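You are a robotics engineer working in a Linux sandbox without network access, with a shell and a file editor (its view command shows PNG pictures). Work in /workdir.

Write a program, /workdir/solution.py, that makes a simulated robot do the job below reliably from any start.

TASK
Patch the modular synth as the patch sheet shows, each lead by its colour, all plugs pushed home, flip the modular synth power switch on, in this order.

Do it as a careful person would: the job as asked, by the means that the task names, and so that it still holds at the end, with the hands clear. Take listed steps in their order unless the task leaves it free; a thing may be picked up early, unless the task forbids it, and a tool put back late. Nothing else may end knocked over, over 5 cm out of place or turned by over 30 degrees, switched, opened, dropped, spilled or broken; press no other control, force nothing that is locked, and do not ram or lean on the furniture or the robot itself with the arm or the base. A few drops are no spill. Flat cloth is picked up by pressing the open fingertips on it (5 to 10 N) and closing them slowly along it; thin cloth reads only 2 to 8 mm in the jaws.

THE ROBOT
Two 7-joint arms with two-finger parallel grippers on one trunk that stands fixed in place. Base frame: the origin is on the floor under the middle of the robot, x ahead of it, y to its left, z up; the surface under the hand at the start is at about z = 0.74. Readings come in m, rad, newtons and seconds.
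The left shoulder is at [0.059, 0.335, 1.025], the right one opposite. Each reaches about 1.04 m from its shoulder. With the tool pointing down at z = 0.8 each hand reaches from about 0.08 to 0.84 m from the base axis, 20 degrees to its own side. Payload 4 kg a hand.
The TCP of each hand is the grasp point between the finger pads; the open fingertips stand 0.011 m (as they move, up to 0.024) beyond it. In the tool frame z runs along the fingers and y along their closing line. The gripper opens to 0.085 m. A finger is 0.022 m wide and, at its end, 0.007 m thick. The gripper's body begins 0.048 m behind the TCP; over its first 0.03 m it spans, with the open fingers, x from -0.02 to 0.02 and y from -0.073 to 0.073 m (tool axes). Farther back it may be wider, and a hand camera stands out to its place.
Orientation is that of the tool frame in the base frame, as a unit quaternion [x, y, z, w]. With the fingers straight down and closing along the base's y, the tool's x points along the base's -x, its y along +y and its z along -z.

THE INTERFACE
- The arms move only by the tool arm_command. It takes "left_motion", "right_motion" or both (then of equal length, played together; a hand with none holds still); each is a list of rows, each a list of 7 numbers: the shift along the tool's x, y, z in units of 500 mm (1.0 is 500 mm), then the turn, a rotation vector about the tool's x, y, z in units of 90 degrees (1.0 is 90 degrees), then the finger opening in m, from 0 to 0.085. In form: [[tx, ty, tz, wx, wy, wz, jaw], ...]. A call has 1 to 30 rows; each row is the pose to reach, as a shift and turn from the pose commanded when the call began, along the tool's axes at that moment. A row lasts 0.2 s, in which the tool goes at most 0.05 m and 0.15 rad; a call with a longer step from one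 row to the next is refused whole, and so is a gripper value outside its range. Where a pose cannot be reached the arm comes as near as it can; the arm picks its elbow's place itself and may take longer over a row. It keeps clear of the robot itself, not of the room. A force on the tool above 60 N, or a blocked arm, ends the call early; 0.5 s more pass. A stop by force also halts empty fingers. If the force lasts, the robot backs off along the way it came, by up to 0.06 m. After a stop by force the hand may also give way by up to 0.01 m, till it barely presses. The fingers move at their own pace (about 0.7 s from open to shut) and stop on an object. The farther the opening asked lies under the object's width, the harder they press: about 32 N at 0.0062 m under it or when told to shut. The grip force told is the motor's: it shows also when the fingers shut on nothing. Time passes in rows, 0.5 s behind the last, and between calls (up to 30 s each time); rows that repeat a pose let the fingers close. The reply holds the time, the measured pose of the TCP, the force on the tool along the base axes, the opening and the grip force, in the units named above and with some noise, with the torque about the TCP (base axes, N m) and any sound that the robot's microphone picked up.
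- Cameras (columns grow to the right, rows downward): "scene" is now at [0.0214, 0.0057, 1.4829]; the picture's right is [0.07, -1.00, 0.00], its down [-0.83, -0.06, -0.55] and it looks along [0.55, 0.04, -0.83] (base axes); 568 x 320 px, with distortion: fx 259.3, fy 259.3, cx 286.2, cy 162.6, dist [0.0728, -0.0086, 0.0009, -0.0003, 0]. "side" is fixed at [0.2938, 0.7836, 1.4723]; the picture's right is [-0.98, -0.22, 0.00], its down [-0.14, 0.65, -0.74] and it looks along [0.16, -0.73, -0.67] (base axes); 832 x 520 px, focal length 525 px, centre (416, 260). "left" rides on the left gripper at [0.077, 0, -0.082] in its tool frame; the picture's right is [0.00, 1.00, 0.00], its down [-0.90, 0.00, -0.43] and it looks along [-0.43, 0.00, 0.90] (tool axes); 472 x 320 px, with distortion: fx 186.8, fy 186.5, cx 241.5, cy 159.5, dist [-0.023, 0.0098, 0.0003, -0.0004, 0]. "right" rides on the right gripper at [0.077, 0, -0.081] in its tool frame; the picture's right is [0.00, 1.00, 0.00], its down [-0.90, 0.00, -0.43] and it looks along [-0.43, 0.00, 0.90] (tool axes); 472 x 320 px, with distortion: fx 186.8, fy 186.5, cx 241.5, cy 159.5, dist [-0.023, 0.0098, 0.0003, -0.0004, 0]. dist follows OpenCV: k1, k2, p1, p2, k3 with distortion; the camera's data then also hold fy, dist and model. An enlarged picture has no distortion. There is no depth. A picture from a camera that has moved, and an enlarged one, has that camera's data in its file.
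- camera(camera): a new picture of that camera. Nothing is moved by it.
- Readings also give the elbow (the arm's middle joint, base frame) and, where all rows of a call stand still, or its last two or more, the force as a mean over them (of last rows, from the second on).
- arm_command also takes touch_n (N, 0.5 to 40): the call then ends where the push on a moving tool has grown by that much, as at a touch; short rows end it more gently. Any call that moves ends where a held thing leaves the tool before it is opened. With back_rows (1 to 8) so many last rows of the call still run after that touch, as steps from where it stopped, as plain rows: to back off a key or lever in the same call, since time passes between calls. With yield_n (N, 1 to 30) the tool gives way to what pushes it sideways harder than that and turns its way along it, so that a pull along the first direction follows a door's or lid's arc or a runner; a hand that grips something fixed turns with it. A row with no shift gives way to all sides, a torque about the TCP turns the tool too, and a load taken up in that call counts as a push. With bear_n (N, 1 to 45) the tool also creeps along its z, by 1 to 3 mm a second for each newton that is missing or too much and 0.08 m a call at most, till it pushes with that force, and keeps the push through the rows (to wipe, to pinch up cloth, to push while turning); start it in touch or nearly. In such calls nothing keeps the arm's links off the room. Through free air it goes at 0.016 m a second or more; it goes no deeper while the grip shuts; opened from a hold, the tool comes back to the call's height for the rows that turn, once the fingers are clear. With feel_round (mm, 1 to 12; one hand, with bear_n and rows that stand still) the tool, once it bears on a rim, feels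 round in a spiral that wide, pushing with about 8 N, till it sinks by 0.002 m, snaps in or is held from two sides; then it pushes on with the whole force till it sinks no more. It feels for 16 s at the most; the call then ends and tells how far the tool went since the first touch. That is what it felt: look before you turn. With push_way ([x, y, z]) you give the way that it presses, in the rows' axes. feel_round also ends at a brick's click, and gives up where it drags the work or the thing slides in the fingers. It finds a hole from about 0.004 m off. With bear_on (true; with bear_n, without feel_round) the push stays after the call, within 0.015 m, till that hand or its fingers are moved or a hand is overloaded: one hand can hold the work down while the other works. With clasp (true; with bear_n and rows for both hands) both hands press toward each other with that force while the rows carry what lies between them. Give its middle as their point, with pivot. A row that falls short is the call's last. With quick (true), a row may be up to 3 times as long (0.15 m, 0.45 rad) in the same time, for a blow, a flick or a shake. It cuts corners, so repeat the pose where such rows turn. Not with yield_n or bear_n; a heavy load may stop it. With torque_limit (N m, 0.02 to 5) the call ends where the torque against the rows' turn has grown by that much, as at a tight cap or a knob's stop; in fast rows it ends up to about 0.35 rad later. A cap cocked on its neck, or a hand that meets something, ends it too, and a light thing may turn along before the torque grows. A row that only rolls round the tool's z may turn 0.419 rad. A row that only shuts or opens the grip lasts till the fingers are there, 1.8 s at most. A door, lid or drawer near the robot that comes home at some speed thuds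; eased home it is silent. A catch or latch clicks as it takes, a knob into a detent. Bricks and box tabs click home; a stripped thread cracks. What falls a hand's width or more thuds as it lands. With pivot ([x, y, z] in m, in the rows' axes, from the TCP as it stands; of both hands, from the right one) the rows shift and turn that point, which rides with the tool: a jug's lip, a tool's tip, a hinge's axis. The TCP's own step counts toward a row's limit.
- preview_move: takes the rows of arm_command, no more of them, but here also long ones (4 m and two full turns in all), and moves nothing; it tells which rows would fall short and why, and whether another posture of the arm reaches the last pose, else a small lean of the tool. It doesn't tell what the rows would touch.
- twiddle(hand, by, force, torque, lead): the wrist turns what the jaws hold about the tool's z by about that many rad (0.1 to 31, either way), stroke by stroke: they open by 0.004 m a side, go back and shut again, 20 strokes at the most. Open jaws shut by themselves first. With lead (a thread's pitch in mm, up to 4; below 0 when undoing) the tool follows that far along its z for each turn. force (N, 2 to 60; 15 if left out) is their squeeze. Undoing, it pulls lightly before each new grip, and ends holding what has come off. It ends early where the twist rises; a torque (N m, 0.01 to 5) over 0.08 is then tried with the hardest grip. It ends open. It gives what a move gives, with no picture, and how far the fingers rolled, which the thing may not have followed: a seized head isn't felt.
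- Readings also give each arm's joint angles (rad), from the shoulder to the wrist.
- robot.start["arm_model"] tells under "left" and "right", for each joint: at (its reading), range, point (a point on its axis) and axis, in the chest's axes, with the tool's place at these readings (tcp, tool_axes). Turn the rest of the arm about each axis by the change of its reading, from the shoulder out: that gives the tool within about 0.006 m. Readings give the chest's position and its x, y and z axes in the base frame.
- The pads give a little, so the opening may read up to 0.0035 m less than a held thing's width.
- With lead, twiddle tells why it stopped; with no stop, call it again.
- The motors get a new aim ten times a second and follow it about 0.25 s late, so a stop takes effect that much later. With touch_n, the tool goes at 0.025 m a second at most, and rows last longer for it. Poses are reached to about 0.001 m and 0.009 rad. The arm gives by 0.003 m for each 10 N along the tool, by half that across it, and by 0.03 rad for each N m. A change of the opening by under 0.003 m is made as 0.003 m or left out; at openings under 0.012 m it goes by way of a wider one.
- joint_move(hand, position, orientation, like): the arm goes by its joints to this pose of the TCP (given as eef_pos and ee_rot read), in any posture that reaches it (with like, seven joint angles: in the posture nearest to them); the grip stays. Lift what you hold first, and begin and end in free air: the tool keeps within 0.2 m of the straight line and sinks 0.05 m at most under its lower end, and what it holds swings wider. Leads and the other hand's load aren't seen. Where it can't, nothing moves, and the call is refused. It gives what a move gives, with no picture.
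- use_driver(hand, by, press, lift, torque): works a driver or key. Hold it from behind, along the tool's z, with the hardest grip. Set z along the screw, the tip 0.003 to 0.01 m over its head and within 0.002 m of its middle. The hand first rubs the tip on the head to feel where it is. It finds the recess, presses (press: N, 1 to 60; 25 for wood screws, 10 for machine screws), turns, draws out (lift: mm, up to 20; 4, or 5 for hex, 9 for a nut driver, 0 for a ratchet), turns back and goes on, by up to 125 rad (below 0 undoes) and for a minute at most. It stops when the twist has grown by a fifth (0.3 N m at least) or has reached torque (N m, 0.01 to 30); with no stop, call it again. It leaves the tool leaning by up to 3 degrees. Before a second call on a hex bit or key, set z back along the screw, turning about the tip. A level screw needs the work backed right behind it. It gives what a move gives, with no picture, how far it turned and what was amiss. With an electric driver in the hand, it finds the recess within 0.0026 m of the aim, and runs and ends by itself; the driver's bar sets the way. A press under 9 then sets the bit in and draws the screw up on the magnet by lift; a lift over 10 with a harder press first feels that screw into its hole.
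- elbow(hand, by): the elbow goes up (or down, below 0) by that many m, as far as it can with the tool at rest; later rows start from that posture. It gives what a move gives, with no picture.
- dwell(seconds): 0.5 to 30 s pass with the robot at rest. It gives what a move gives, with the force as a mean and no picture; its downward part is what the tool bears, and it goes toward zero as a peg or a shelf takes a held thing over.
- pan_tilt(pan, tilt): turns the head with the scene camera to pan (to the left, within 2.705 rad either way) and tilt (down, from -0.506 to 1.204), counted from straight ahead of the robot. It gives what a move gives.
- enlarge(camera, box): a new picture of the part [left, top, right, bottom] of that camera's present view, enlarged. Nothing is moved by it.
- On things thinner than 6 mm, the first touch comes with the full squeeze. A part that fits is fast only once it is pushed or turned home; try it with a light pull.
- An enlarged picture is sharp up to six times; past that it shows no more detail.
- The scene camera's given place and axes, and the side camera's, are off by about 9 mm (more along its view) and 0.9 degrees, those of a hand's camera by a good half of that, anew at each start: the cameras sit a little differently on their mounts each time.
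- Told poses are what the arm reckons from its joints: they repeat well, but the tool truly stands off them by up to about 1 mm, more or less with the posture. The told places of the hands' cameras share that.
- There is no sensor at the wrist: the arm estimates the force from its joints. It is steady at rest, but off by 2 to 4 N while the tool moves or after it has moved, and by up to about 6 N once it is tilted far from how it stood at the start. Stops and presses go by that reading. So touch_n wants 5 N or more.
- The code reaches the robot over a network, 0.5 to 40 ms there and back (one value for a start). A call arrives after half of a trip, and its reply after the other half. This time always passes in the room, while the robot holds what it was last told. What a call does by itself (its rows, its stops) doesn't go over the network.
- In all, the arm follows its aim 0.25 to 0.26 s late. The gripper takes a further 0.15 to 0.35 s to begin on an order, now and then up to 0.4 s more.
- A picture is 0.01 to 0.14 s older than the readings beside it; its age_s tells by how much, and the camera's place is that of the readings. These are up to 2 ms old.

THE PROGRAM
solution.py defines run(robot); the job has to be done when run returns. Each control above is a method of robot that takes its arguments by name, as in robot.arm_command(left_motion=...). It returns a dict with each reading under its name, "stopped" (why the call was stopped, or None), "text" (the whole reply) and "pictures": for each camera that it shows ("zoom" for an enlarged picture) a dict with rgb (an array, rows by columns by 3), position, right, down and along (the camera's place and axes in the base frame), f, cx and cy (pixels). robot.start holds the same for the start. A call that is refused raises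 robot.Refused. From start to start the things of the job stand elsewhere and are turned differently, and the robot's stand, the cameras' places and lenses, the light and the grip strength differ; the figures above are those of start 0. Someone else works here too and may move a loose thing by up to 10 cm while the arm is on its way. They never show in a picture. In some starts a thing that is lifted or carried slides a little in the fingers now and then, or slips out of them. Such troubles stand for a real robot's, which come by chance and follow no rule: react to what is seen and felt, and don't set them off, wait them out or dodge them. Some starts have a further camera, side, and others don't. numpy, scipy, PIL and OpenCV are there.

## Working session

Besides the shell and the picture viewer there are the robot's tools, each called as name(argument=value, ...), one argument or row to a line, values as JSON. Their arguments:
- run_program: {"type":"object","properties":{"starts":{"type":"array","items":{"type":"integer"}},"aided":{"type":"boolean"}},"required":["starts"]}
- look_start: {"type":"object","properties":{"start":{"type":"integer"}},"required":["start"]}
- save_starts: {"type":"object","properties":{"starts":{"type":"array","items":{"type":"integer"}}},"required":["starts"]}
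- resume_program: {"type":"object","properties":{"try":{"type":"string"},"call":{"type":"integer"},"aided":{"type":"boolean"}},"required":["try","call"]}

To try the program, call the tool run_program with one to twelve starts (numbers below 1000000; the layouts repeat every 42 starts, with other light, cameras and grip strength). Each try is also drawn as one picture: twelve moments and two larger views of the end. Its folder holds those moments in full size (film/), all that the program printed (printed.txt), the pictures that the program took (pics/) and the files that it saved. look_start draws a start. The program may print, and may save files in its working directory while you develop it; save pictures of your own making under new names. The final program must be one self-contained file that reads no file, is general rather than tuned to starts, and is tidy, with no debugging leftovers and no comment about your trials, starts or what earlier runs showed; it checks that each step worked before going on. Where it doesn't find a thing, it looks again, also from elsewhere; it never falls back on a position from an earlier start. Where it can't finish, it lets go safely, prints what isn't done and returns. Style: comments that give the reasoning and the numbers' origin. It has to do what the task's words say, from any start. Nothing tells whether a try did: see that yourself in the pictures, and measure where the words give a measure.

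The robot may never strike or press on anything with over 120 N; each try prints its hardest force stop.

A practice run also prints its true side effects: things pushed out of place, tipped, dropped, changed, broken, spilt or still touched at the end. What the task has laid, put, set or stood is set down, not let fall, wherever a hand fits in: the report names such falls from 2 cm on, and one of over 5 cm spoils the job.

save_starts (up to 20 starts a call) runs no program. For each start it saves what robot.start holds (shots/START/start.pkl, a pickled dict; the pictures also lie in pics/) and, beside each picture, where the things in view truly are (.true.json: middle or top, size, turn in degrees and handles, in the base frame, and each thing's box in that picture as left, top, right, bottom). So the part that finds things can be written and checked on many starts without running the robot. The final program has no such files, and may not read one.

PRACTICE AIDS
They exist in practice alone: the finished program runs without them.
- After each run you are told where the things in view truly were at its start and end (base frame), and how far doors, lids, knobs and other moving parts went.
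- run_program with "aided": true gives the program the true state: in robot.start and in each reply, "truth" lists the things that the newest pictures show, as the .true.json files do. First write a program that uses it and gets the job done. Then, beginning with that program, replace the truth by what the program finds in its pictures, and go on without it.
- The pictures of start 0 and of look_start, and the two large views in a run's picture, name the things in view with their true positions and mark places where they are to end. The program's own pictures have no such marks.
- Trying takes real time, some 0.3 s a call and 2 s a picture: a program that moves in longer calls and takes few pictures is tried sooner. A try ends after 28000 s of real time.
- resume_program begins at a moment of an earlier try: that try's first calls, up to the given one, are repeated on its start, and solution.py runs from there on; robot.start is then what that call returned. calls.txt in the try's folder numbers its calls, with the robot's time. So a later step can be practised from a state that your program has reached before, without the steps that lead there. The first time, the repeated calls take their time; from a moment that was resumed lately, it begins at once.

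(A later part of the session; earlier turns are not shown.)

View /workdir/runs/038_start130/film.png

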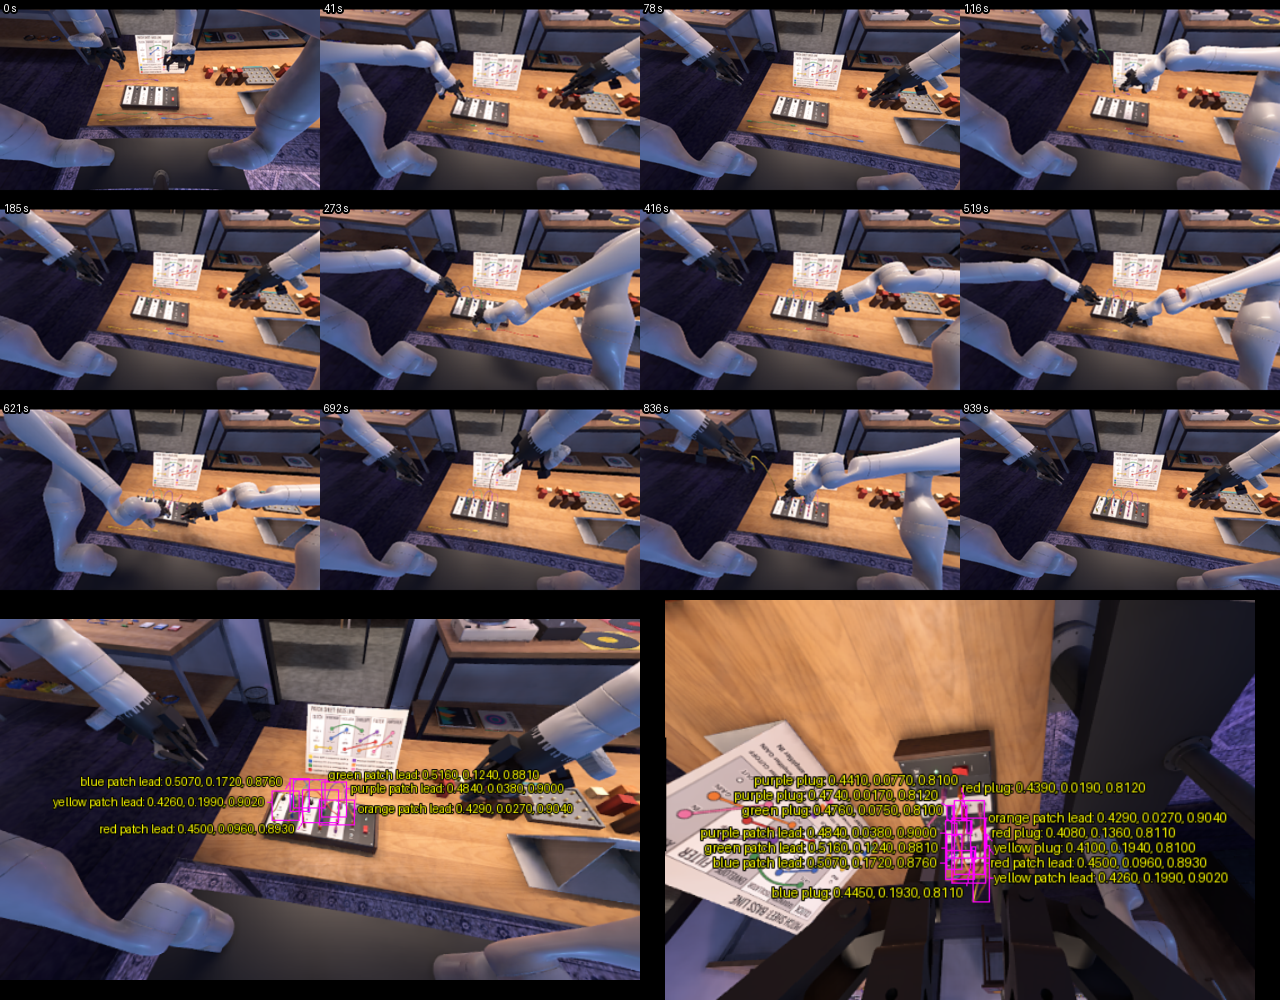

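```bash
cd /workdir && ls runs/038_start130 | grep -v -e fit -e state; ls runs/038_start130/pics | tail -8; cat runs/038_start130/printed.txt | tail; cat src/85_snag.py
```

```text
calls.txt
film
film.png
log.txt
pics
printed.txt
solution.py
834_scene.json
834_scene.png
835_zoom.json
835_zoom.png
836_zoom.json
836_zoom.png
837_zoom.json
837_zoom.png
# ---------------------------------------------------------------- a lead under the sheet's stand

class Snag:
    """The sheet's stand may be set down on a lead, which is then pinched between its board and its base plate with
    10 to 20 N of friction. The stand slides at 2 N and would be tipped over by lifting the lead, so one hand stops
    the board's edge while the other draws the lead along the seam and out at the corner."""

    def __init__(self, job):
        self.job, self.room = job, job.room
        self.hand = self.crossing = self.lead = None    # the hand is the one on the side where the lead comes out
        self.colours = self.find()

    def seam(self, hand):
        """The stand's corner on this hand's side, at a cable's height; the way out along the seam; the way to the front."""
        foot, axes = self.room.sheet
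        out = -hand.side * axes[0]
        return foot + SHEET[0] / 2 * out - 0.003 * UP, out, unit(axes[2] * [1, 1, 0])

    def find(self):
        """The colours that go in under the board's front and come out behind its corner. A thin cable's blurred
        edges pass for the neighbouring colour too; its plug will settle that."""
        for hand in self.job.hands.values():
            corner, out, front = self.seam(hand)
            behind = corner + np.linspace(0.012, 0.022, 6)[:, None, None] * out - np.arange(0.004, 0.07, 0.001)[:, None] * front
            before = corner + np.linspace(0.002, 0.007, 6)[:, None, None] * front - np.arange(0, 0.2, 0.001)[:, None] * out
            view = self.job.eyes.zoom("scene", np.concatenate([behind, before], 1).reshape(-1, 3))
            log("snag", {c: round(float(min(view.sample(spots, view.masks[c]).max(1).mean() for spots in (behind, before))), 2) for c in self.job.patch})
            colours = [colour for colour in self.job.patch
                       if all(view.sample(spots, view.masks[colour]).max(1).mean() > 0.6 for spots in (behind, before))]
            if colours:
                inside = np.max([view.sample(before, view.masks[colour]) for colour in colours], (0, 1))
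                self.hand, self.crossing = hand, before[0, (inside > 0.8 * inside.max()).argmax()]
                log("crossing", colours, norm(self.crossing - corner))
                return colours
        return []

    def outer_plug(self):
        """The plug behind the line of the seam; near the board it may show only to the hand's own camera."""
        hand, (corner, out, front) = self.hand, self.seam(self.hand)
        near = corner + 0.08 * out
        for camera in ("scene", hand.name):
            if camera != "scene":
                hand.fly_to([self.job.eyes.facing(hand, near, attitude(-hand.side * np.radians(turn), np.radians(tilt)), 0.3)
                             for turn in (20, 0, 40) for tilt in (45, 60, 30)])
            found = [(score, plug, colour) for colour in self.colours
                     for score, _, plug in Sight(self.job, colour).on_table(camera, [self.room.panel.local(near)[:2]])
                     if (plug.foot - corner) @ out > 0 > (plug.foot - corner) @ front]
            if found:
                return max(found, key=lambda item: item[0])[1:]
        raise Trouble("the plug of the lead under the stand is not to be seen")

    def stops(self, hand, stopper):
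        """Options (cost, poses) for the stopper's shut fingers beside the edge on this hand's side, reaching 16 mm past it.
        Low down is best: there they stand near the line of the pull and the stand does not swing round."""
        corner, out, front = self.seam(hand)
        options = []
        for up, turn, tilt in itertools.product((0.036, 0.06), (30, 15), (45, 55, 35, 65)):
            axes = attitude(np.arctan2(front[1], front[0]) + hand.side * np.radians(turn), -np.radians(tilt))
            pose = Pose(corner + up * self.room.sheet[1][1] + 0.018 * out - (fingertip(0) - 0.016) * axes[:, 2], axes)
            poses = [shifted(pose, 0.03 * UP - 0.09 * axes[:, 2]), shifted(pose, -0.05 * axes[:, 2]), pose]
            planned = stopper.plan(poses, alone_from=0, skip="sheet")
            if planned:
                options.append((60 * up + 0.3 * planned[0], poses))
        return options

    def pulls(self, hold, way, travel, stops):
        """Options (cost, poses, the stopper's poses) to swing the held plug into the way of the pull and draw it on."""
        hand, plug, grip = hold[:3]
        start = self.crossing + (norm(plug.at(-BODY) - self.crossing) - 0.005) * way + 0.014 * UP
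        options = []
        for pitch, roll in itertools.product((0, 0.25, 0.5), (0, 0.3, 0.6)):
            axis = np.cos(pitch) * way - np.sin(pitch) * UP
            pose = pose_for(Plug(start + BODY * axis + 0.03 * pitch * UP, axis), grip, -np.cos(roll) * UP - np.sin(roll) * self.seam(hand)[2])
            middles, radii = hand_outline(pose.p[None], pose.R[None], 2 * PLUG_RADIUS)
            for cost, poses in stops:
                room = apart(*hand_outline(poses[-1].p[None], poses[-1].R[None], 0), middles[0], radii)[0]
                if room > 0.012:
                    options.append((cost + 4 * pitch + 2 * roll + 200 * max(0, 0.025 - room), [pose, shifted(pose, travel * way)], poses))
        return sorted(options, key=lambda option: option[0])[:2 * len(stops)]

    def draw(self, hand, plug, edge, way, travel):
        """The hand takes the plug and pulls it along the way, while the other one stops the edge on that side."""
        stopper = hand.other
        stops = self.stops(edge, stopper)
        options = [(cost + more, come + [shifted(come[1], 0.012 * UP)] + poses, hold, stop)
                   for cost, come, hold in self.lead.holds(hand, plug, True, PICK_GRIPS + ((115, False), (115, True)))
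                   for more, poses, stop in self.pulls(hold, way, travel, stops)]
        planned = hand.best_plan(options, alone_from=0)
        if not planned:
            raise Trouble("the lead under the stand cannot be reached")
        _, postures, (_, poses, hold, stop) = planned
        log("draw", planned[0], *hold[2:], poses[3].p, poses[3].R[:, 2], stop[2].p, stop[2].R[:, 2])
        self.lead.take(postures[0], hold)
        hand.nudge(0.012 * UP)
        hand.slide(poses[3], step=0.01)
        planned = stopper.plan(stop, alone_from=1, skip="sheet")
        if not planned:
            raise Trouble("the stand cannot be held")
        stopper.fly(planned[1][0])
        stopper.grip(0)
        for pose in stop[1:]:
            stopper.slide(pose, step=0.015)
        checkpoint(self.job, "held")  #DEV
        unloaded, pulls = hand.force, []
        while len(pulls) * 0.012 < travel:
            hand.nudge(0.012 * way, step=0.004, rest=2)
            pulls.append((unloaded - hand.force) @ way)
            log("pull", len(pulls), pulls[-1], hand.gap, stopper.force, (stopper.pose.p - stop[2].p) * 1e3)
            if pulls[-1] > 24 or len(pulls) > 4 and max(pulls[-4:]) < 4:
                break
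        hand.nudge(-0.002 * max(pulls[-1], 0) * way)
        for pose in stop[1::-1]:
            stopper.slide(pose)
        self.job.withdraw(stopper)
        stopper.grip(JAW_NARROW)
        self.job.park(stopper)

    def set_down(self, hand, foot):
        plug = hand.held.to_room(hand.pose)
        axis = unit(plug.axis * [1, 1, 0])
        options = []
        for roll in (0, 0.3, -0.3):
            pose = pose_for(Plug(np.r_[foot[:2], self.room.table + PLUG_RADIUS + 0.002], axis), hand.held, turns(axis, roll) @ -UP)
            options.append((abs(roll), [shifted(pose, 0.015 * UP), pose]))
        planned = hand.best_plan(options, 1, from_here=True)
        if planned:
            for pose in planned[2][1]:
                hand.slide(pose, step=0.015)
        self.lead.let_go(hand)
        self.job.withdraw(hand)
        self.job.park(hand)

    def free(self):
        hand = self.hand
        corner, out, front = self.seam(hand)
        outer, colour = self.outer_plug()
        self.lead = Lead(self.job, colour, self.job.patch[colour])
        log("outer", colour, outer)
        travel = CABLE + BODY - norm(outer.at(-BODY) - self.crossing)
        self.draw(hand, outer, hand, unit(out - 0.04 * front), travel)
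        reach = min((hand.held.to_room(hand.pose).foot - corner) @ out, max((outer.foot - corner) @ out, 0.14))
        self.job.eyes.zoom("scene", lattice(corner, (0.1, 0.2, 0.02), 0.02))  #DEV
        self.set_down(hand, corner + reach * out + 0.02 * front)
        self.job.eyes.zoom("scene", lattice(corner, (0.1, 0.2, 0.02), 0.02))  #DEV
```

```bash
cd /workdir && cat > ends.py <<'E'
import sys,glob,os,cv2,numpy as np
# ends.py RUNNO [k] : montage of the k-th last zoom picture of each try
run=sys.argv[1]; k=int(sys.argv[2]) if len(sys.argv)>2 else 3
ims=[]
for d in sorted(glob.glob(f'runs/{run}_start*')):
    f=sorted(glob.glob(d+'/pics/*_zoom.png'),key=lambda p:int(os.path.basename(p).split('_')[0]))[-k]
    im=cv2.imread(f); im=cv2.resize(im,(560,int(560*im.shape[0]/im.shape[1])),interpolation=cv2.INTER_AREA)
    c=np.zeros((400,560,3),np.uint8); c[:min(400,im.shape[0])]=im[:400]
    cv2.putText(c,d.split('start')[1],(4,18),0,.6,(0,255,255),2); ims.append(c)
while len(ims)%3: ims.append(ims[0]*0)
cv2.imwrite('v/a.png',np.vstack([np.hstack(ims[i:i+3]) for i in range(0,len(ims),3)]))
E
python ends.py 038 3
```

```text
(no output)
```

View /workdir/v/a.png

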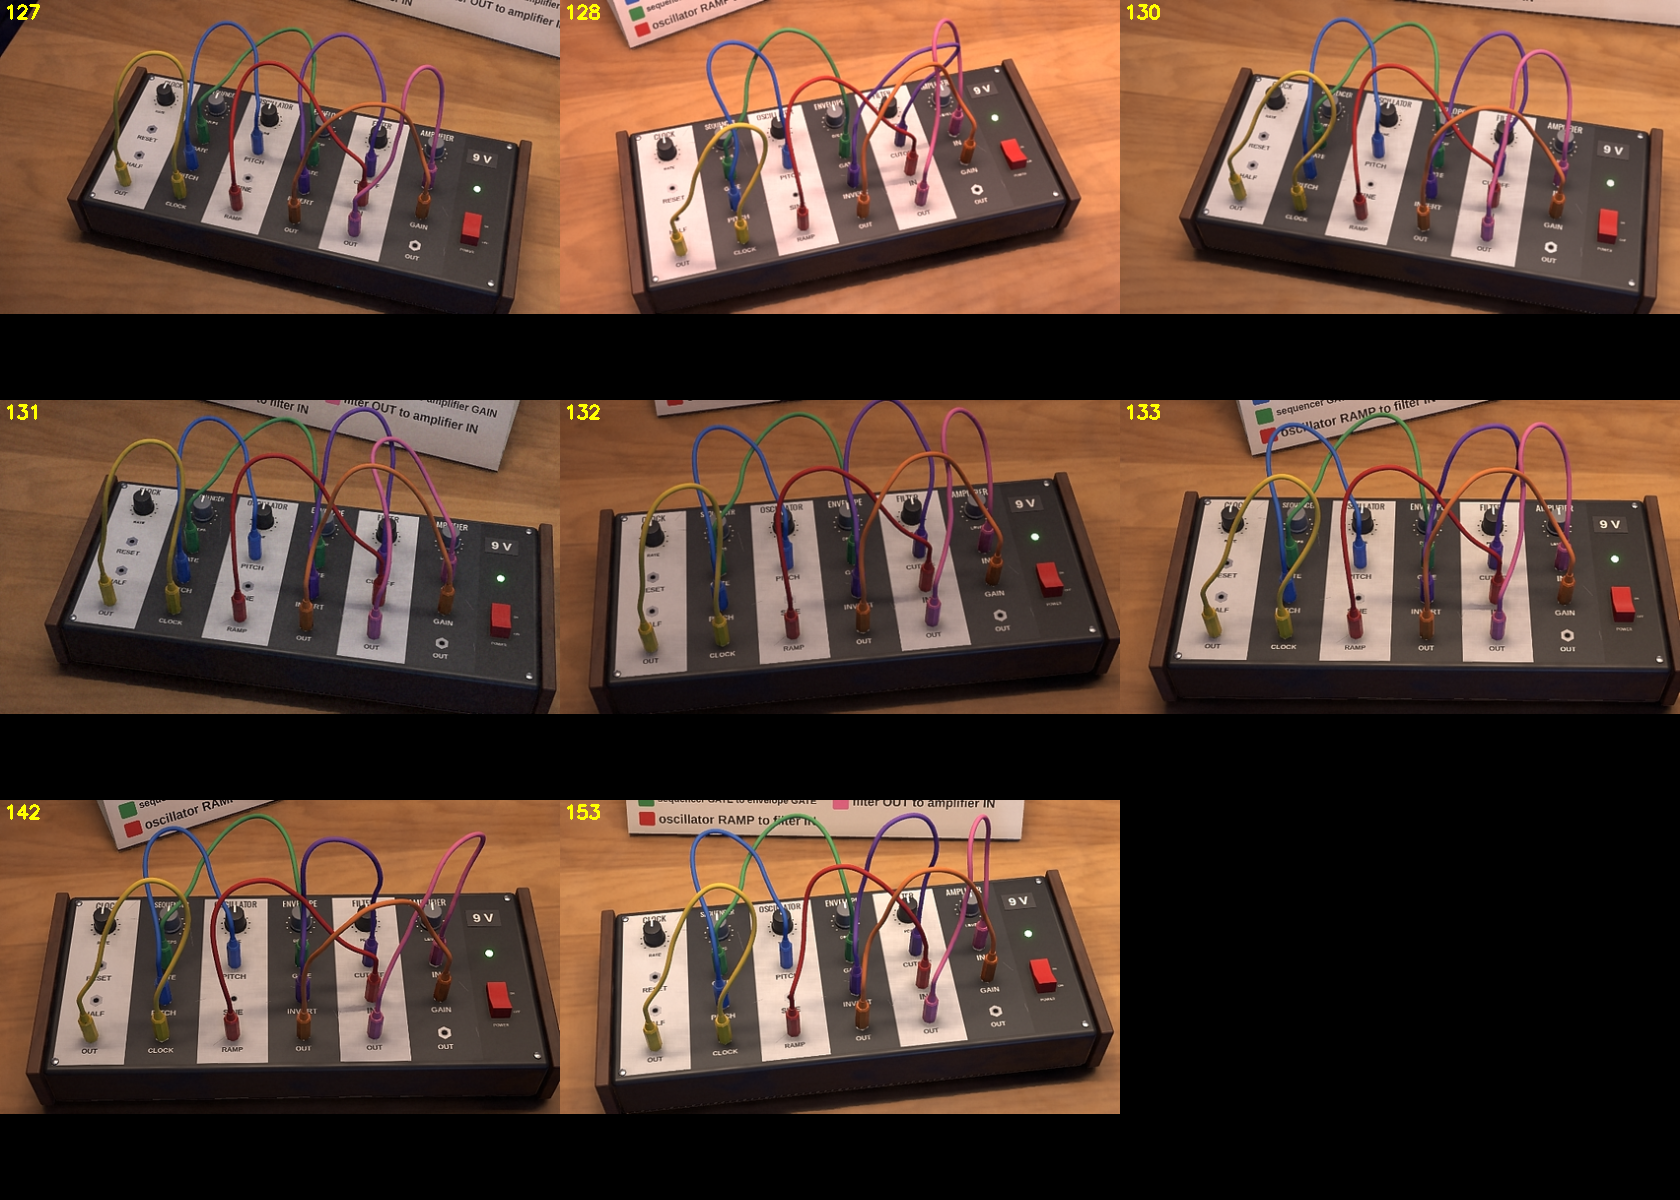

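```bash
cd /workdir && cat t51.py && cat t50.py && cat resume.sh && cat src/40_hand.py
```

```text
from fake import *
import re
Snag.find=lambda s:[]
D={3:(.036,.23,20),8:(.015,.1,25),19:(.042,.05,30),23:(.086,.08,15),38:(.048,.22,15)}
def setup(s):
    d,tail,ang=D[s]
    l=[l for l in open(f'runs/024_start{s}/log.txt')]
    N=lambda t:[float(x) for x in re.findall(r'-?\d+\.\d*(?:e[-+]?\d+)?',t)]
    c=N([x for x in l if 'corner' in x][0]); corner=np.array(c[:3]); along=np.array(c[3:6]); p=N([x for x in l if 'calibrated' in x][0])
    F=Fake(s); j=Job(F); j.room.panel=Panel(p[:3],p[3]); yaw=np.arctan2(along[0],-along[1])
    foot=corner+.2085*along+.009*level(yaw); foot[2]=j.room.table+.005; j.room.sheet=(foot,sheet_axes(yaw))
    j.clear_hands()
    S=Snag(j); h=S.hand=j.hands['left']; corner,out,front=S.seam(h); S.crossing=corner-d*out; S.lead=Lead(j,'pink',[(4,2),(5,0)])
    ax=-np.cos(np.radians(ang))*out+np.sin(np.radians(ang))*front
    return F,j,S,Plug(S.crossing+(tail+BODY)*ax+.0036*UP,ax)
if __name__=='__main__':
  for s in (19,23,8):
    F,j,S,plug=setup(s); d,tail,ang=D[s]; L,R=j.hands.values(); corner,out,front=S.seam(L)
    stops=[]
    for turn,tilt,roll in itertools.product((0,-30,-60,-90),(0,15,30,45),(0,90,-90,180)):
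        axes = attitude(np.arctan2(front[1], front[0]) + np.radians(turn), -np.radians(tilt))@rotation([0,0,np.radians(roll)])
        tip=corner-.018*front+.012*out+.012*UP
        pose=Pose(tip-fingertip(0)*axes[:,2],axes); q=L.chain.postures(pose)
        if len(q) and hand_room(j.room,[pose],0,'sheet')[0]>.011: stops.append(((turn,tilt,roll),pose))
    print('==',s,len(stops),[k for k,_ in stops])
    w=unit(out+.15*front); res=[]
    for (deg,fl),head,pitch,roll in itertools.product(PICK_GRIPS,(0,45,90),(0,.3),(0,.3,.6,-.3,-.6)):
        grip=grip_of(np.radians(deg),PLUG_RADIUS-.001,fl); a=np.cos(np.radians(head))*out+np.sin(np.radians(head))*front; ax=np.cos(pitch)*a-np.sin(pitch)*UP
        T=np.arange(max(tail-.04,0),tail+2*d+.03,.01)
        poses=[pose_for(Plug(S.crossing+.02*front+t*w+(.012+.03*pitch)*UP+BODY*ax,ax),grip,turns(ax,roll)@frame(ax,-UP)[:,0]) for t in T]
        if not len(R.chain.postures(poses[0])) or hand_room(j.room,poses,.011).min()<0: continue
        o=hand_outline(np.array([p.p for p in poses]),np.array([p.R for p in poses]),.011)
        for k,sp in stops:
            m,r=hand_outline(sp.p[None],sp.R[None],0); room=apart(*o,m[0],r); n=np.argmax(np.r_[room,0]<.012)
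            if n and len(R.chain.postures(poses[n-1])): res.append((round(T[n-1]-tail,3),round(room.min()*1e3),deg,fl,head,pitch,roll,k))
    print(len(res),'need',d,'..',2*d); [print(r) for r in sorted(res,reverse=True)[:8]]
from dev import *
ims=[]
for s in sys.argv[2:]:
    run=f'{sys.argv[1]}_start{s}'; C=calls_of(run); L=open(f'runs/{run}/log.txt').read().split('\n')
    cs=[int(l.split()[1][1:]) for l in L if '] sheet' in l]
    last=max(k for k,l in enumerate(L) if '] pull' in l); c=int(L[last].split()[1][1:])
    Z=[k for k in sorted(C) if k>c][:2]
    for k in [cs[0]+1]+Z: ims.append(cv2.resize(cv2.imread(C[k]),(560,315),interpolation=cv2.INTER_AREA))
tile(ims,3,'v/a.png')
#!/bin/sh
# resume.sh RUN CALL [extra.py]: builds solution.py with the state last saved at or before that call
cd /workdir; f=$(ls runs/$1/state*.pkl | awk -F'state' -v c=$2 'substr($2,1,4)+0<=c' | tail -1); c=$2; shift; shift
./build.sh "$@"; python -c "import zlib,base64,pickle;s=pickle.load(open('$f','rb'));s['call']=$c;print('STATE = '+repr(base64.b64encode(zlib.compress(pickle.dumps(s)))))" >> solution.py; echo $f
# ---------------------------------------------------------------- one hand

class Hand:
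    """Moves one arm. Long moves go by joints, in postures planned here; short ones go straight."""

    def __init__(self, job, name):
        self.job, self.name, self.side = job, name, 1 if name == "left" else -1
        start = job.reading
        self.chain = Chain(start["arm_model"][name], np.array(start["chest position"]), np.array(start["chest axes"]))
        self.aim = self.pose
        self.jaw = min(self.gap, 0.085)
        self.other = None
        self.held = None        # the plug between the fingers, in tool axes

    def read(self, what):
        return self.job.reading[f"{self.name}_{what}"]

    @property
    def pose(self):
        return Pose(np.array(self.read("eef_pos")), Rotation.from_quat(self.read("ee_rot")).as_matrix())

    @property
    def q(self):
        return np.array(self.read("joint angles"))

    @property
    def gap(self):
        return self.read("finger_gap")

    @property
    def force(self):
        return np.array(self.read("ft_force"))

    def outline(self):
        middles, radii = arm_outline(self.chain, self.q[None], self.gap)
        return middles[0], radii

    def room_round(self, q, loops=False, alone=False, skip=None):
        """Least room round the arm in each posture; the other arm counts as 12 mm stouter than it is."""
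        middles, radii = arm_outline(self.chain, q, max(self.gap, JAW_NARROW))
        room = self.job.room.clearance(middles, radii, loops, skip)
        return room if alone else np.minimum(room, apart(middles, radii, *self.other.outline()) - 0.012)

    # -- straight moves

    def rows(self, pose, step, jaw):
        shift, turn = self.aim.R.T @ (pose.p - self.aim.p), turn_of(self.aim.R.T @ pose.R)
        n = min(26, int(max(norm(shift) / step, norm(turn) / 0.12)) + 1)
        return [[*(shift * k / n / 0.5).tolist(), *(turn * k / n / (np.pi / 2)).tolist(), float(jaw)] for k in range(1, n + 1)]

    def slide(self, pose, step=0.03, jaw=None, rest=0, **options):
        """Straight to the pose, then so many rows at rest. Tells whether it got there unstopped."""
        self.jaw = self.jaw if jaw is None else jaw
        rows = self.rows(pose, step, self.jaw)
        reply = self.job.call("arm_command", **{f"{self.name}_motion": rows + rows[-1:] * rest}, **options)
        short = bool(reply["stopped"]) or "out of reach" in reply["text"]
        self.aim = self.pose if short or "bear_n" in options else pose
        if self.jaw == 0:
            self.check_hold()
        return not short

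    def nudge(self, by, **options):
        return self.slide(shifted(self.aim, by), **options)

    def correct(self, goal):
        """From the measured pose to the goal: what the arm stands off its aim stays the same over a short way."""
        return self.slide(Pose(goal.p + self.aim.p - self.pose.p, goal.R @ self.pose.R.T @ self.aim.R), step=0.01, touch_n=20)

    def grip(self, jaw):
        self.slide(self.aim, jaw=jaw, rest=2)

    def drive(self, way, travel, force, sound):
        """Push or pull along way till the sound is heard, within that travel and force; then take the load off.
        Under load the arm gives by some 0.7 mm and 1.2 mrad a newton, enough to cock a pin in its jack,
        so each step of 3 mm also sets the measured pose back on its line. Tells whether the sound came."""
        start, unloaded, before = self.pose, self.force, self.job.heard[sound]
        for _ in range(25):
            off = start.p - self.pose.p
            self.slide(Pose(self.aim.p + off + (0.003 - off @ way) * way, start.R @ self.pose.R.T @ self.aim.R), 0.0015, rest=2)
            log("push", (self.pose.p - start.p) @ way * 1e3, self.force, self.job.heard[sound] - before)
            if self.job.heard[sound] > before or (self.pose.p - start.p) @ way > travel or (unloaded - self.force) @ way > force:
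                break
        self.slide(self.pose)
        return self.job.heard[sound] > before

    # -- moves by joints

    def swing(self, q):
        """To the posture q, all joints together; in pieces, since the robot refuses wide swings."""
        begin = self.q
        pieces = int(abs(q - begin).max() / 1.3) + 1
        for k in range(1, pieces + 1):
            self.joint_step(begin + (q - begin) * k / pieces)

    def joint_step(self, q, halvings=2):
        p, rot = (a[0] for a in self.chain.forward(q[None])[:2])
        try:
            reply = self.job.call("joint_move", hand=self.name, position=p.tolist(),
                                  orientation=Rotation.from_matrix(rot).as_quat().tolist(), like=q.tolist())
        except Trouble:
            if not halvings:
                raise
            self.joint_step((self.q + q) / 2, halvings - 1)
            return self.joint_step(q, halvings - 1)
        self.aim = self.pose if reply["stopped"] else Pose(p, rot)
        if reply["stopped"] and norm(self.pose.p - p) > 0.01:
            raise Trouble(f"the {self.name} arm was stopped ({reply['stopped']})")

    def way_to(self, goal):
        """Postures that lead the empty hand to the posture goal, over the things on the table; None if there are none."""
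        begin, table = self.q, self.job.room.table

        def spare(q):
            """Room to spare: to solid things, to the leads' loops, and to the bench, which holds things that
            are not modelled, so that the arm had better stay high and near the work."""
            middles = arm_outline(self.chain, q, self.gap)[0]
            bench = np.minimum(middles[..., 2] - table - 0.17, np.minimum(0.9 - abs(middles[..., 1]), middles[..., 0] + 0.25))
            return np.c_[self.room_round(q) - 0.02, self.room_round(q, loops=True) - 0.01, bench.min(1)]

        ends = np.array([begin, goal])
        places, short = self.chain.forward(ends)[0], np.minimum(spare(ends), 0) - 0.004

        def clear(a, b):
            # Where an end of the way is short of room, so may be the postures near it.
            q = np.linspace(a, b, int(abs(b - a).max() / 0.06) + 2)
            away = norm(self.chain.forward(q)[0][:, None] - places)[..., None]
            return (spare(q) > np.minimum((short + [0.08, 0.2, 0.2] * away).min(1), 0)).all()

        if clear(begin, goal):
            return [goal]
        # Else grow ways from both ends through ever wider scattered postures, till one posture joins both.
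        trees = [[begin]], [[goal]]
        for spread in np.linspace(0.1, 1.0, 500):
            via = begin + self.job.random.random() * (goal - begin) + self.job.random.normal(0, spread, 7)
            if self.chain.margin(via) < JOINT_MARGIN or not clear(via, via):
                continue
            links = []
            for tree in trees:
                nearest = [tree[0]] + sorted(tree[1:], key=lambda way: norm(way[-1] - via))[:2]
                links.append(next((way for way in nearest if clear(way[-1], via)), None))
                tree += [links[-1] + [via]] if links[-1] else []
            if all(links):
                return links[0][1:] + [via] + links[1][::-1]
        return None

    def plan(self, poses, from_here=False, alone_from=99, skip=None):
        """Postures for a run of poses, begun in the present posture or else in any: (cost, postures) or None.
        From the pose numbered alone_from on, the other arm is taken to have made way."""
        steps, marks = steps_through([self.pose] * from_here + poses)
        shared = marks[alone_from] if alone_from < len(marks) else len(steps)

        def free(q, k):
            return self.room_round(q, alone=k >= shared, skip=skip) > 0.002

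        if from_here:
            return thread(self.chain, steps, free, self.q[None])
        first = self.chain.postures(steps[0])
        if not len(first):
            return None
        first = first[free(first, 0)]
        return thread(self.chain, steps, free, first, 0.25 * abs(first - self.q).max(-1) + strain(self.chain, first))

    def best_plan(self, options, enough=3, **how):
        """Of options (cost, poses, ...), cheapest first, the best of the first few that can be done,
        as (cost, postures, option); None if none can."""
        plans = []
        for option in self.job.ranked(options)[:60]:
            planned = self.plan(option[1], **how)
            if planned:
                plans.append((option[0] + planned[0], planned[1], option))
            if len(plans) == enough:
                break
        return min(plans, key=lambda plan: plan[0], default=None)

    def fly(self, posture):
        """Empty-handed to the posture."""
        way = self.way_to(posture)
        if not way:
            raise Trouble(f"the {self.name} hand has no clear way")
        for q in way:
            self.swing(q)

    def fly_to(self, poses):
        """Empty-handed to the first of these poses that can be reached."""
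        planned = self.best_plan([(k, [pose]) for k, pose in enumerate(poses)], enough=1)
        if not planned:
            raise Trouble(f"the {self.name} hand cannot get there")
        self.fly(planned[1][0])

    def trace(self, postures):
        """Along planned postures (the first is the present one), leaving out those that lie on the way anyhow."""
        p, rot = self.chain.forward(postures)[:2]

        def direct(i, j):
            way_p, way_rot = self.chain.forward(np.linspace(postures[i], postures[j], j - i + 1))[:2]
            return (abs(postures[j] - postures[i]).max() < 1.0 and norm(way_p - p[i:j + 1]).max() < 0.012
                    and (way_rot * rot[i:j + 1]).sum((1, 2)).min() > 2.98)

        i = 0
        while i < len(postures) - 1:
            i = max([i + 1] + [j for j in range(i + 2, len(postures)) if direct(i, j)])
            self.joint_step(postures[i])
            self.check_hold()
            self.other.check_hold()

    def check_hold(self):
        if self.held is not None and self.gap < EMPTY:
            self.held = None
            raise Trouble(f"the plug slipped from the {self.name} hand")
```

```bash
cd /workdir && cat src/00_head.py src/30_room.py src/75_grips.py
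```

```text
"""Patch the modular synth as its patch sheet shows, then switch it on."""

import copy
import itertools
from collections import Counter, namedtuple
from functools import cached_property

import cv2
import numpy as np
from scipy import ndimage
from scipy.optimize import least_squares, linear_sum_assignment
from scipy.spatial.distance import cdist
from scipy.spatial.transform import Rotation

TABLE_Z = 0.74          # as given; replaced by the panel's measured height less PANEL_HEIGHT
JOINT_MARGIN = 0.08     # rad kept from every joint's end
TRIES = 6               # troubles borne with one lead before it is given up

# The synth's make, in m, in panel axes: u to the right, v away from the player, w up,
# from the middle of the third module's face plate.
PITCH = 0.058                       # from module to module
ROWS = (0.012, -0.023, -0.058)      # v of the three jacks of a module
PLATE = (0.02875, 0.0835)           # half sides of a face plate; plates 0, 2 and 4 are white
PANEL_HEIGHT = 0.062                # over the table
CASE = [((-0.166, -0.089, -0.07), (0.268, 0.089, 0.0)),     # the box and its two wooden cheeks
        ((-0.166, -0.092, -0.07), (-0.151, 0.092, 0.005)), ((0.253, -0.092, -0.07), (0.268, 0.092, 0.005))]
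KNOB_V, KNOB_HEIGHT, KNOB_RADIUS = 0.054, 0.022, 0.011
ROCKER, LAMP = (0.222, -0.031), (0.222, 0.02)

# The patch sheet: about A3, leaning back on its stand. Its drawing has the panel's 6 x 3 jacks on a regular grid,
# given here in shares of its width (from the left) and height (from below).
SHEET = (0.42, 0.30)
SHEET_FOOT = 0.005      # its lower edge over the table
SHEET_LEAN = np.radians(30)
SHEET_COLUMNS = 0.107 + 0.1562 * np.arange(6)
SHEET_ROWS = 0.702 - 0.14 * np.arange(3)

# A plug, measured from its foot, where the pin leaves the eight-sided body.
PIN, BODY, RELIEF = 0.014, 0.03, 0.008
PIN_RADIUS, PLUG_RADIUS = 0.00175, 0.0056
CABLE = 0.29

# Tints (see View.tints) of the colours that leads come in, and of what lies behind them.
COLOURS = {"red": (0.74, 0.36), "orange": (0.44, 0.83), "yellow": (0.12, 0.8), "green": (-0.47, 0.08),
           "blue": (-0.29, -0.66), "purple": (0.31, -0.46), "pink": (0.49, 0.0)}
BACKDROPS = {"wood": (0.21, 0.42), "dim room": (0.03, -0.36)}
WARMER = np.array([0.38, 0.92])     # the way a tint shifts from the room's bluish light to the lamp's


class Trouble(Exception):
    """A step did not work out; the caller may try another way."""


# ---------------------------------------------------------------- obstacles and routes

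class Panel:
    """Where the synth's front panel lies."""

    def __init__(self, origin, yaw):
        self.origin, self.yaw = np.array(origin), yaw
        self.axes = np.array([level(yaw - np.pi / 2), level(yaw), UP])

    def place(self, uvw):
        return self.origin + np.asarray(uvw) @ self.axes

    def local(self, points):
        return (points - self.origin) @ self.axes.T

    def jack(self, jack):
        column, row = jack
        return self.place([(column - 2) * PITCH, ROWS[row], 0.001])


def box_distance(points, low, high):
    out = np.maximum(np.asarray(low) - points, points - np.asarray(high))
    return norm(np.maximum(out, 0)) + np.minimum(out.max(-1), 0)


def post_distance(points, foot, height, radius):
    rel = points - foot
    rel[..., 2] -= np.clip(rel[..., 2], 0, height - radius)
    return norm(rel) - radius


def fingertip(gap):
    """How far the fingertips stand beyond the TCP: they swing on 57.5 mm links, from 11 mm (open) to 24 mm."""
    return np.sqrt(0.0575 ** 2 - (gap / 2 - 0.0057) ** 2) - 0.033


FINGER_BALLS = 10


def hand_balls(gap):
    """The hand's outline as balls (x, y, z, radius) in tool axes; the first FINGER_BALLS are the fingers."""
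    h, tip = gap / 2, fingertip(gap)
    paired = [(x, h + 0.007, tip - back, 0.007) for x in (-0.004, 0.004) for back in (0.007, 0.019)]
    paired += [(0, h + 0.006, tip - 0.033, 0.012), (0, h + 0.022, tip - 0.049, 0.013),
               (0, 0.038 + 0.58 * h, -0.045 - 0.4 * h, 0.012), (0, 0.053 + 0.15 * h, -0.066 - 0.5 * h, 0.013),
               (0, 0.012 + h / 2, -0.045, 0.02), (0, 0.025, -0.08, 0.024), (0.06, 0.026, -0.152, 0.025)]
    single = [(0, 0, -z, 0.041) for z in (0.125, 0.165, 0.21, 0.26)]
    single += [(-0.043, 0, -0.097, 0.022), (0.083, 0, -0.099, 0.021), (0.055, 0, -0.113, 0.012), (0.06, 0, -0.152, 0.025)]
    return np.array([(x, side * y, z, r) for x, y, z, r in paired for side in (1, -1)] + single)


def hand_outline(p, rot, gap):
    balls = hand_balls(gap)
    return p[:, None] + balls[:, :3] @ rot.transpose(0, 2, 1), balls[:, 3]


def arm_outline(chain, q, gap):
    """Middles and radii of balls round hand, forearm and upper arm, for each row of q."""
    p, rot, joints, _ = chain.forward(q)
    middles, radii = hand_outline(p, rot, gap)
    share = np.linspace(0, 1, 7)[:-1, None]
    links = [joints[:, a, None] * (1 - share) + joints[:, b, None] * share for a, b in ((5, 3), (3, 1))]
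    return np.concatenate([middles, *links], 1), np.r_[radii, np.full(12, 0.058)]


class Room:
    """What the arms must keep off."""

    def __init__(self):
        self.panel = None
        self.sheet = None       # (middle of the lower edge, axes: along it, up its face, out of its face)
        self.plugged = {}       # jack -> colour
        self.dangling = None    # the tip of a plug that hangs from a hand

    @property
    def table(self):
        return TABLE_Z if self.panel is None else self.panel.origin[2] - PANEL_HEIGHT

    def clearance(self, middles, radii, loops=False, skip=None):
        """Least room round each set of balls. Fingers may come down to the table. With loops, the air
        that leads arch or hang through counts too; skip is what is meant to be touched: a jack's plug or the sheet."""
        room = middles[..., 2] - self.table
        room[:, :FINGER_BALLS] += 0.02
        room = np.minimum(room, post_distance(middles, (0, 0, TABLE_Z), 0.85, 0.07))    # the head's mast
        for side in (-1, 1):                                                            # the arms' pedestals
            room[:, :-9] = np.minimum(room[:, :-9], post_distance(middles[:, :-9], (0.06, 0.33 * side, TABLE_Z), 0.35, 0.065))
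        if self.panel is not None:
            local = self.panel.local(middles)
            room = np.min([room, *(box_distance(local, *box) for box in CASE)], 0)
            posts = [((c - 2) * PITCH, KNOB_V, KNOB_HEIGHT + 0.004, KNOB_RADIUS) for c in range(6)]
            posts += [((c - 2) * PITCH, ROWS[r], 0.042, 0.006) for c, r in self.plugged if (c, r) != skip]
            posts += [(ROCKER[0], ROCKER[1] + v, 0.017, 0.011) for v in (-0.009, 0.009)]
            for u, v, height, radius in posts:
                room = np.minimum(room, post_distance(local, (u, v, 0), height, radius))
            if loops and self.plugged:
                room = np.minimum(room, box_distance(local, (-0.15, -0.08, 0), (0.21, 0.12, 0.16)))
        if loops and self.dangling is not None:
            room = np.minimum(room, post_distance(middles, self.dangling, 0.3, 0.012))
        if self.sheet is not None:
            local = (middles - self.sheet[0]) @ self.sheet[1].T
            stand = box_distance(local, (-SHEET[0] / 2, 0, -0.2), (SHEET[0] / 2, SHEET[1], 0))
            room = np.minimum(room, stand + (0.012 if skip == "sheet" else -0.012))
        return (room - radii).min(-1)


def apart(middles, radii, other_middles, other_radii):
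    """Least distance from each set of balls to one other set."""
    gaps = cdist(middles.reshape(-1, 3), other_middles) - other_radii
    return (gaps.min(1).reshape(len(middles), len(radii)) - radii).min(-1)


def strain(chain, q):
    """What speaks against a posture: joints near their ends, a low elbow, a straight wrist or shoulder."""
    elbow = chain.forward(q)[2][:, 3, 2]
    return (6 * np.maximum(0, 0.3 - chain.margin(q)) + 5 * np.maximum(0, 1.22 - elbow)
            + 3 * np.maximum(0, 0.45 - q[:, 3]) + 2 * np.maximum(0, 0.25 - abs(q[:, 5])) + 2 * np.maximum(0, 0.2 - abs(q[:, 1])))


def steps_through(poses):
    """The poses with others put in, 6 cm or 0.3 rad apart at most, and where the given ones stand in that list."""
    steps, marks = [poses[0]], [0]
    for a, b in zip(poses, poses[1:]):
        n = int(max(norm(b.p - a.p) / 0.06, norm(turn_of(a.R.T @ b.R)) / 0.3)) + 1
        steps += [between(a, b, k / n) for k in range(1, n + 1)]
        marks.append(len(steps) - 1)
    return steps, marks


def thread(chain, steps, free, first, first_cost=None):
    """Cheapest run of postures through the steps that begins with one of first (dynamic programming).
    free(q, k) tells which postures are clear at step k. Gives (cost, postures), or None."""
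    cost = np.zeros(len(first)) if first_cost is None else first_cost
    layers, links = [first], []
    for k, pose in enumerate(steps[1:], 1):
        before, q = layers[-1], chain.postures(pose)
        if not len(q) or not len(before):
            return None
        q = q[free(q, k)]
        travel = norm(q[None] - before[:, None])
        i, j = np.nonzero(travel < 1.8)
        if not len(i):
            return None
        # Two postures follow one another only if the tool stays on its way half way between them.
        half = between(steps[k - 1], pose, 0.5)
        p, rot = chain.forward((before[i] + q[j]) / 2)[:2]
        keep = (norm(p - half.p) < 0.012) & ((rot * half.R).sum((1, 2)) > 2.99)
        total = np.full(travel.shape, np.inf)
        total[i[keep], j[keep]] = (cost[:, None] + 0.3 * travel + 0.3 * travel ** 2)[i[keep], j[keep]]
        alive = np.isfinite(total.min(0))
        if not alive.any():
            return None
        layers.append(q[alive])
        links.append(total.argmin(0)[alive])
        cost = total.min(0)[alive] + strain(chain, q[alive]) * (1.0 if k == len(steps) - 1 else 0.15)
    if not len(cost):
        return None
    index = [int(cost.argmin())]
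    for link in links[::-1]:
        index.append(link[index[-1]])
    return cost.min(), np.array([layer[i] for layer, i in zip(layers, index[::-1])])


# ---------------------------------------------------------------- grips

PAD = 0.011                     # half a finger's width
GRIP_ANGLE = np.radians(40)     # between tool and plug: with less the palm meets the cable, with more the camera the panel
JAW_NARROW = 0.022              # leaves 5 mm each side of a plug, and room for its neighbours
EMPTY = 0.0012                  # the opening reads less than this only on nothing; the 4 mm cable reads 2.5 mm


def grip_of(angle, depth, flipped=False, bare=0.008):
    """A plug in tool axes, at that angle to the fingers, its pin on the camera's side unless flipped. The pads
    reach past its axis by depth and leave so much of the body bare, to stay off the panel when it is home."""
    side, tip = -1 if flipped else 1, fingertip(2 * PLUG_RADIUS)
    sin, cos = np.sin(angle), np.cos(angle)
    axis, ahead = np.array([side * sin, 0, cos]), np.array([-side * cos, 0, sin])
    return Plug((tip * cos + PAD * sin + bare) * axis + (tip * sin + PAD * abs(cos) - depth) * ahead, axis)


# For a plug that hangs or stands free: deeper would hide its outline from the other hand's camera.
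FREE_GRIP = grip_of(GRIP_ANGLE, 0.009)
# The pads' lowest corners close round the cable's sleeve just behind the body and push on its shoulder.
SHOULDER_GRIP = grip_of(GRIP_ANGLE, 2 * PAD * np.cos(GRIP_ANGLE), bare=BODY + 0.001)


def pose_for(plug, grip, ahead, skew=0.0):
    """The tool's pose in which the grip is that plug, with the fingers coming at it along ahead.
    With skew they stand turned about that way, and will swing a loose plug into line as they close."""
    if skew:
        axis = rotation(skew * ahead) @ plug.axis
        plug = Plug(plug.at(-0.02) + 0.02 * axis, axis)     # the pads' corner comes 20 mm behind the foot
    axes = frame(plug.axis, ahead) @ frame(grip.axis, UP).T
    return Pose(plug.foot - axes @ grip.foot, axes)


def hand_room(room, poses, gap, skip=None):
    """Least room round the hand alone at each of the poses."""
    return room.clearance(*hand_outline(np.array([p.p for p in poses]), np.array([p.R for p in poses]), gap), skip=skip)


def in_turns(hands, courses):
    """Shares two hands' courses out in turns, so that they keep apart and the lead between them stays slack.
    Gives [(hand, postures)] with the fewest turns, or None."""
    (middles_a, radii_a), (middles_b, radii_b) = (arm_outline(h.chain, q, h.gap) for h, q in zip(hands, courses))
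    room = np.array([apart(middles_b, radii_b, middles, radii_a) for middles in middles_a])
    ends = []
    for hand, q in zip(hands, courses):
        p, rot = hand.chain.forward(q)[:2]
        ends.append(p + rot @ hand.held.at(-BODY))
    span = ends[0][:, None] - ends[1]
    # A level span needs 70 mm of the cable for its two bends, a hanging one has only one bend.
    slack = np.maximum(CABLE - 0.07 + 0.15 * abs(span[..., 2]), norm(span[0, 0]) + 0.002) - norm(span)
    fine = (room > min(0.012, room[0, 0] - 0.002)) & (slack > 0)
    ways, queue = {(0, 0): []}, [(0, 0)]
    for here in queue:
        for k in (0, 1):
            there = list(here)
            while there[k] + 1 < fine.shape[k]:
                there[k] += 1
                if not fine[tuple(there)]:
                    break
                if tuple(there) not in ways:
                    ways[tuple(there)] = ways[here] + [(hands[k], courses[k][here[k]:there[k] + 1])]
                    queue.append(tuple(there))
    return ways.get((fine.shape[0] - 1, fine.shape[1] - 1))
```

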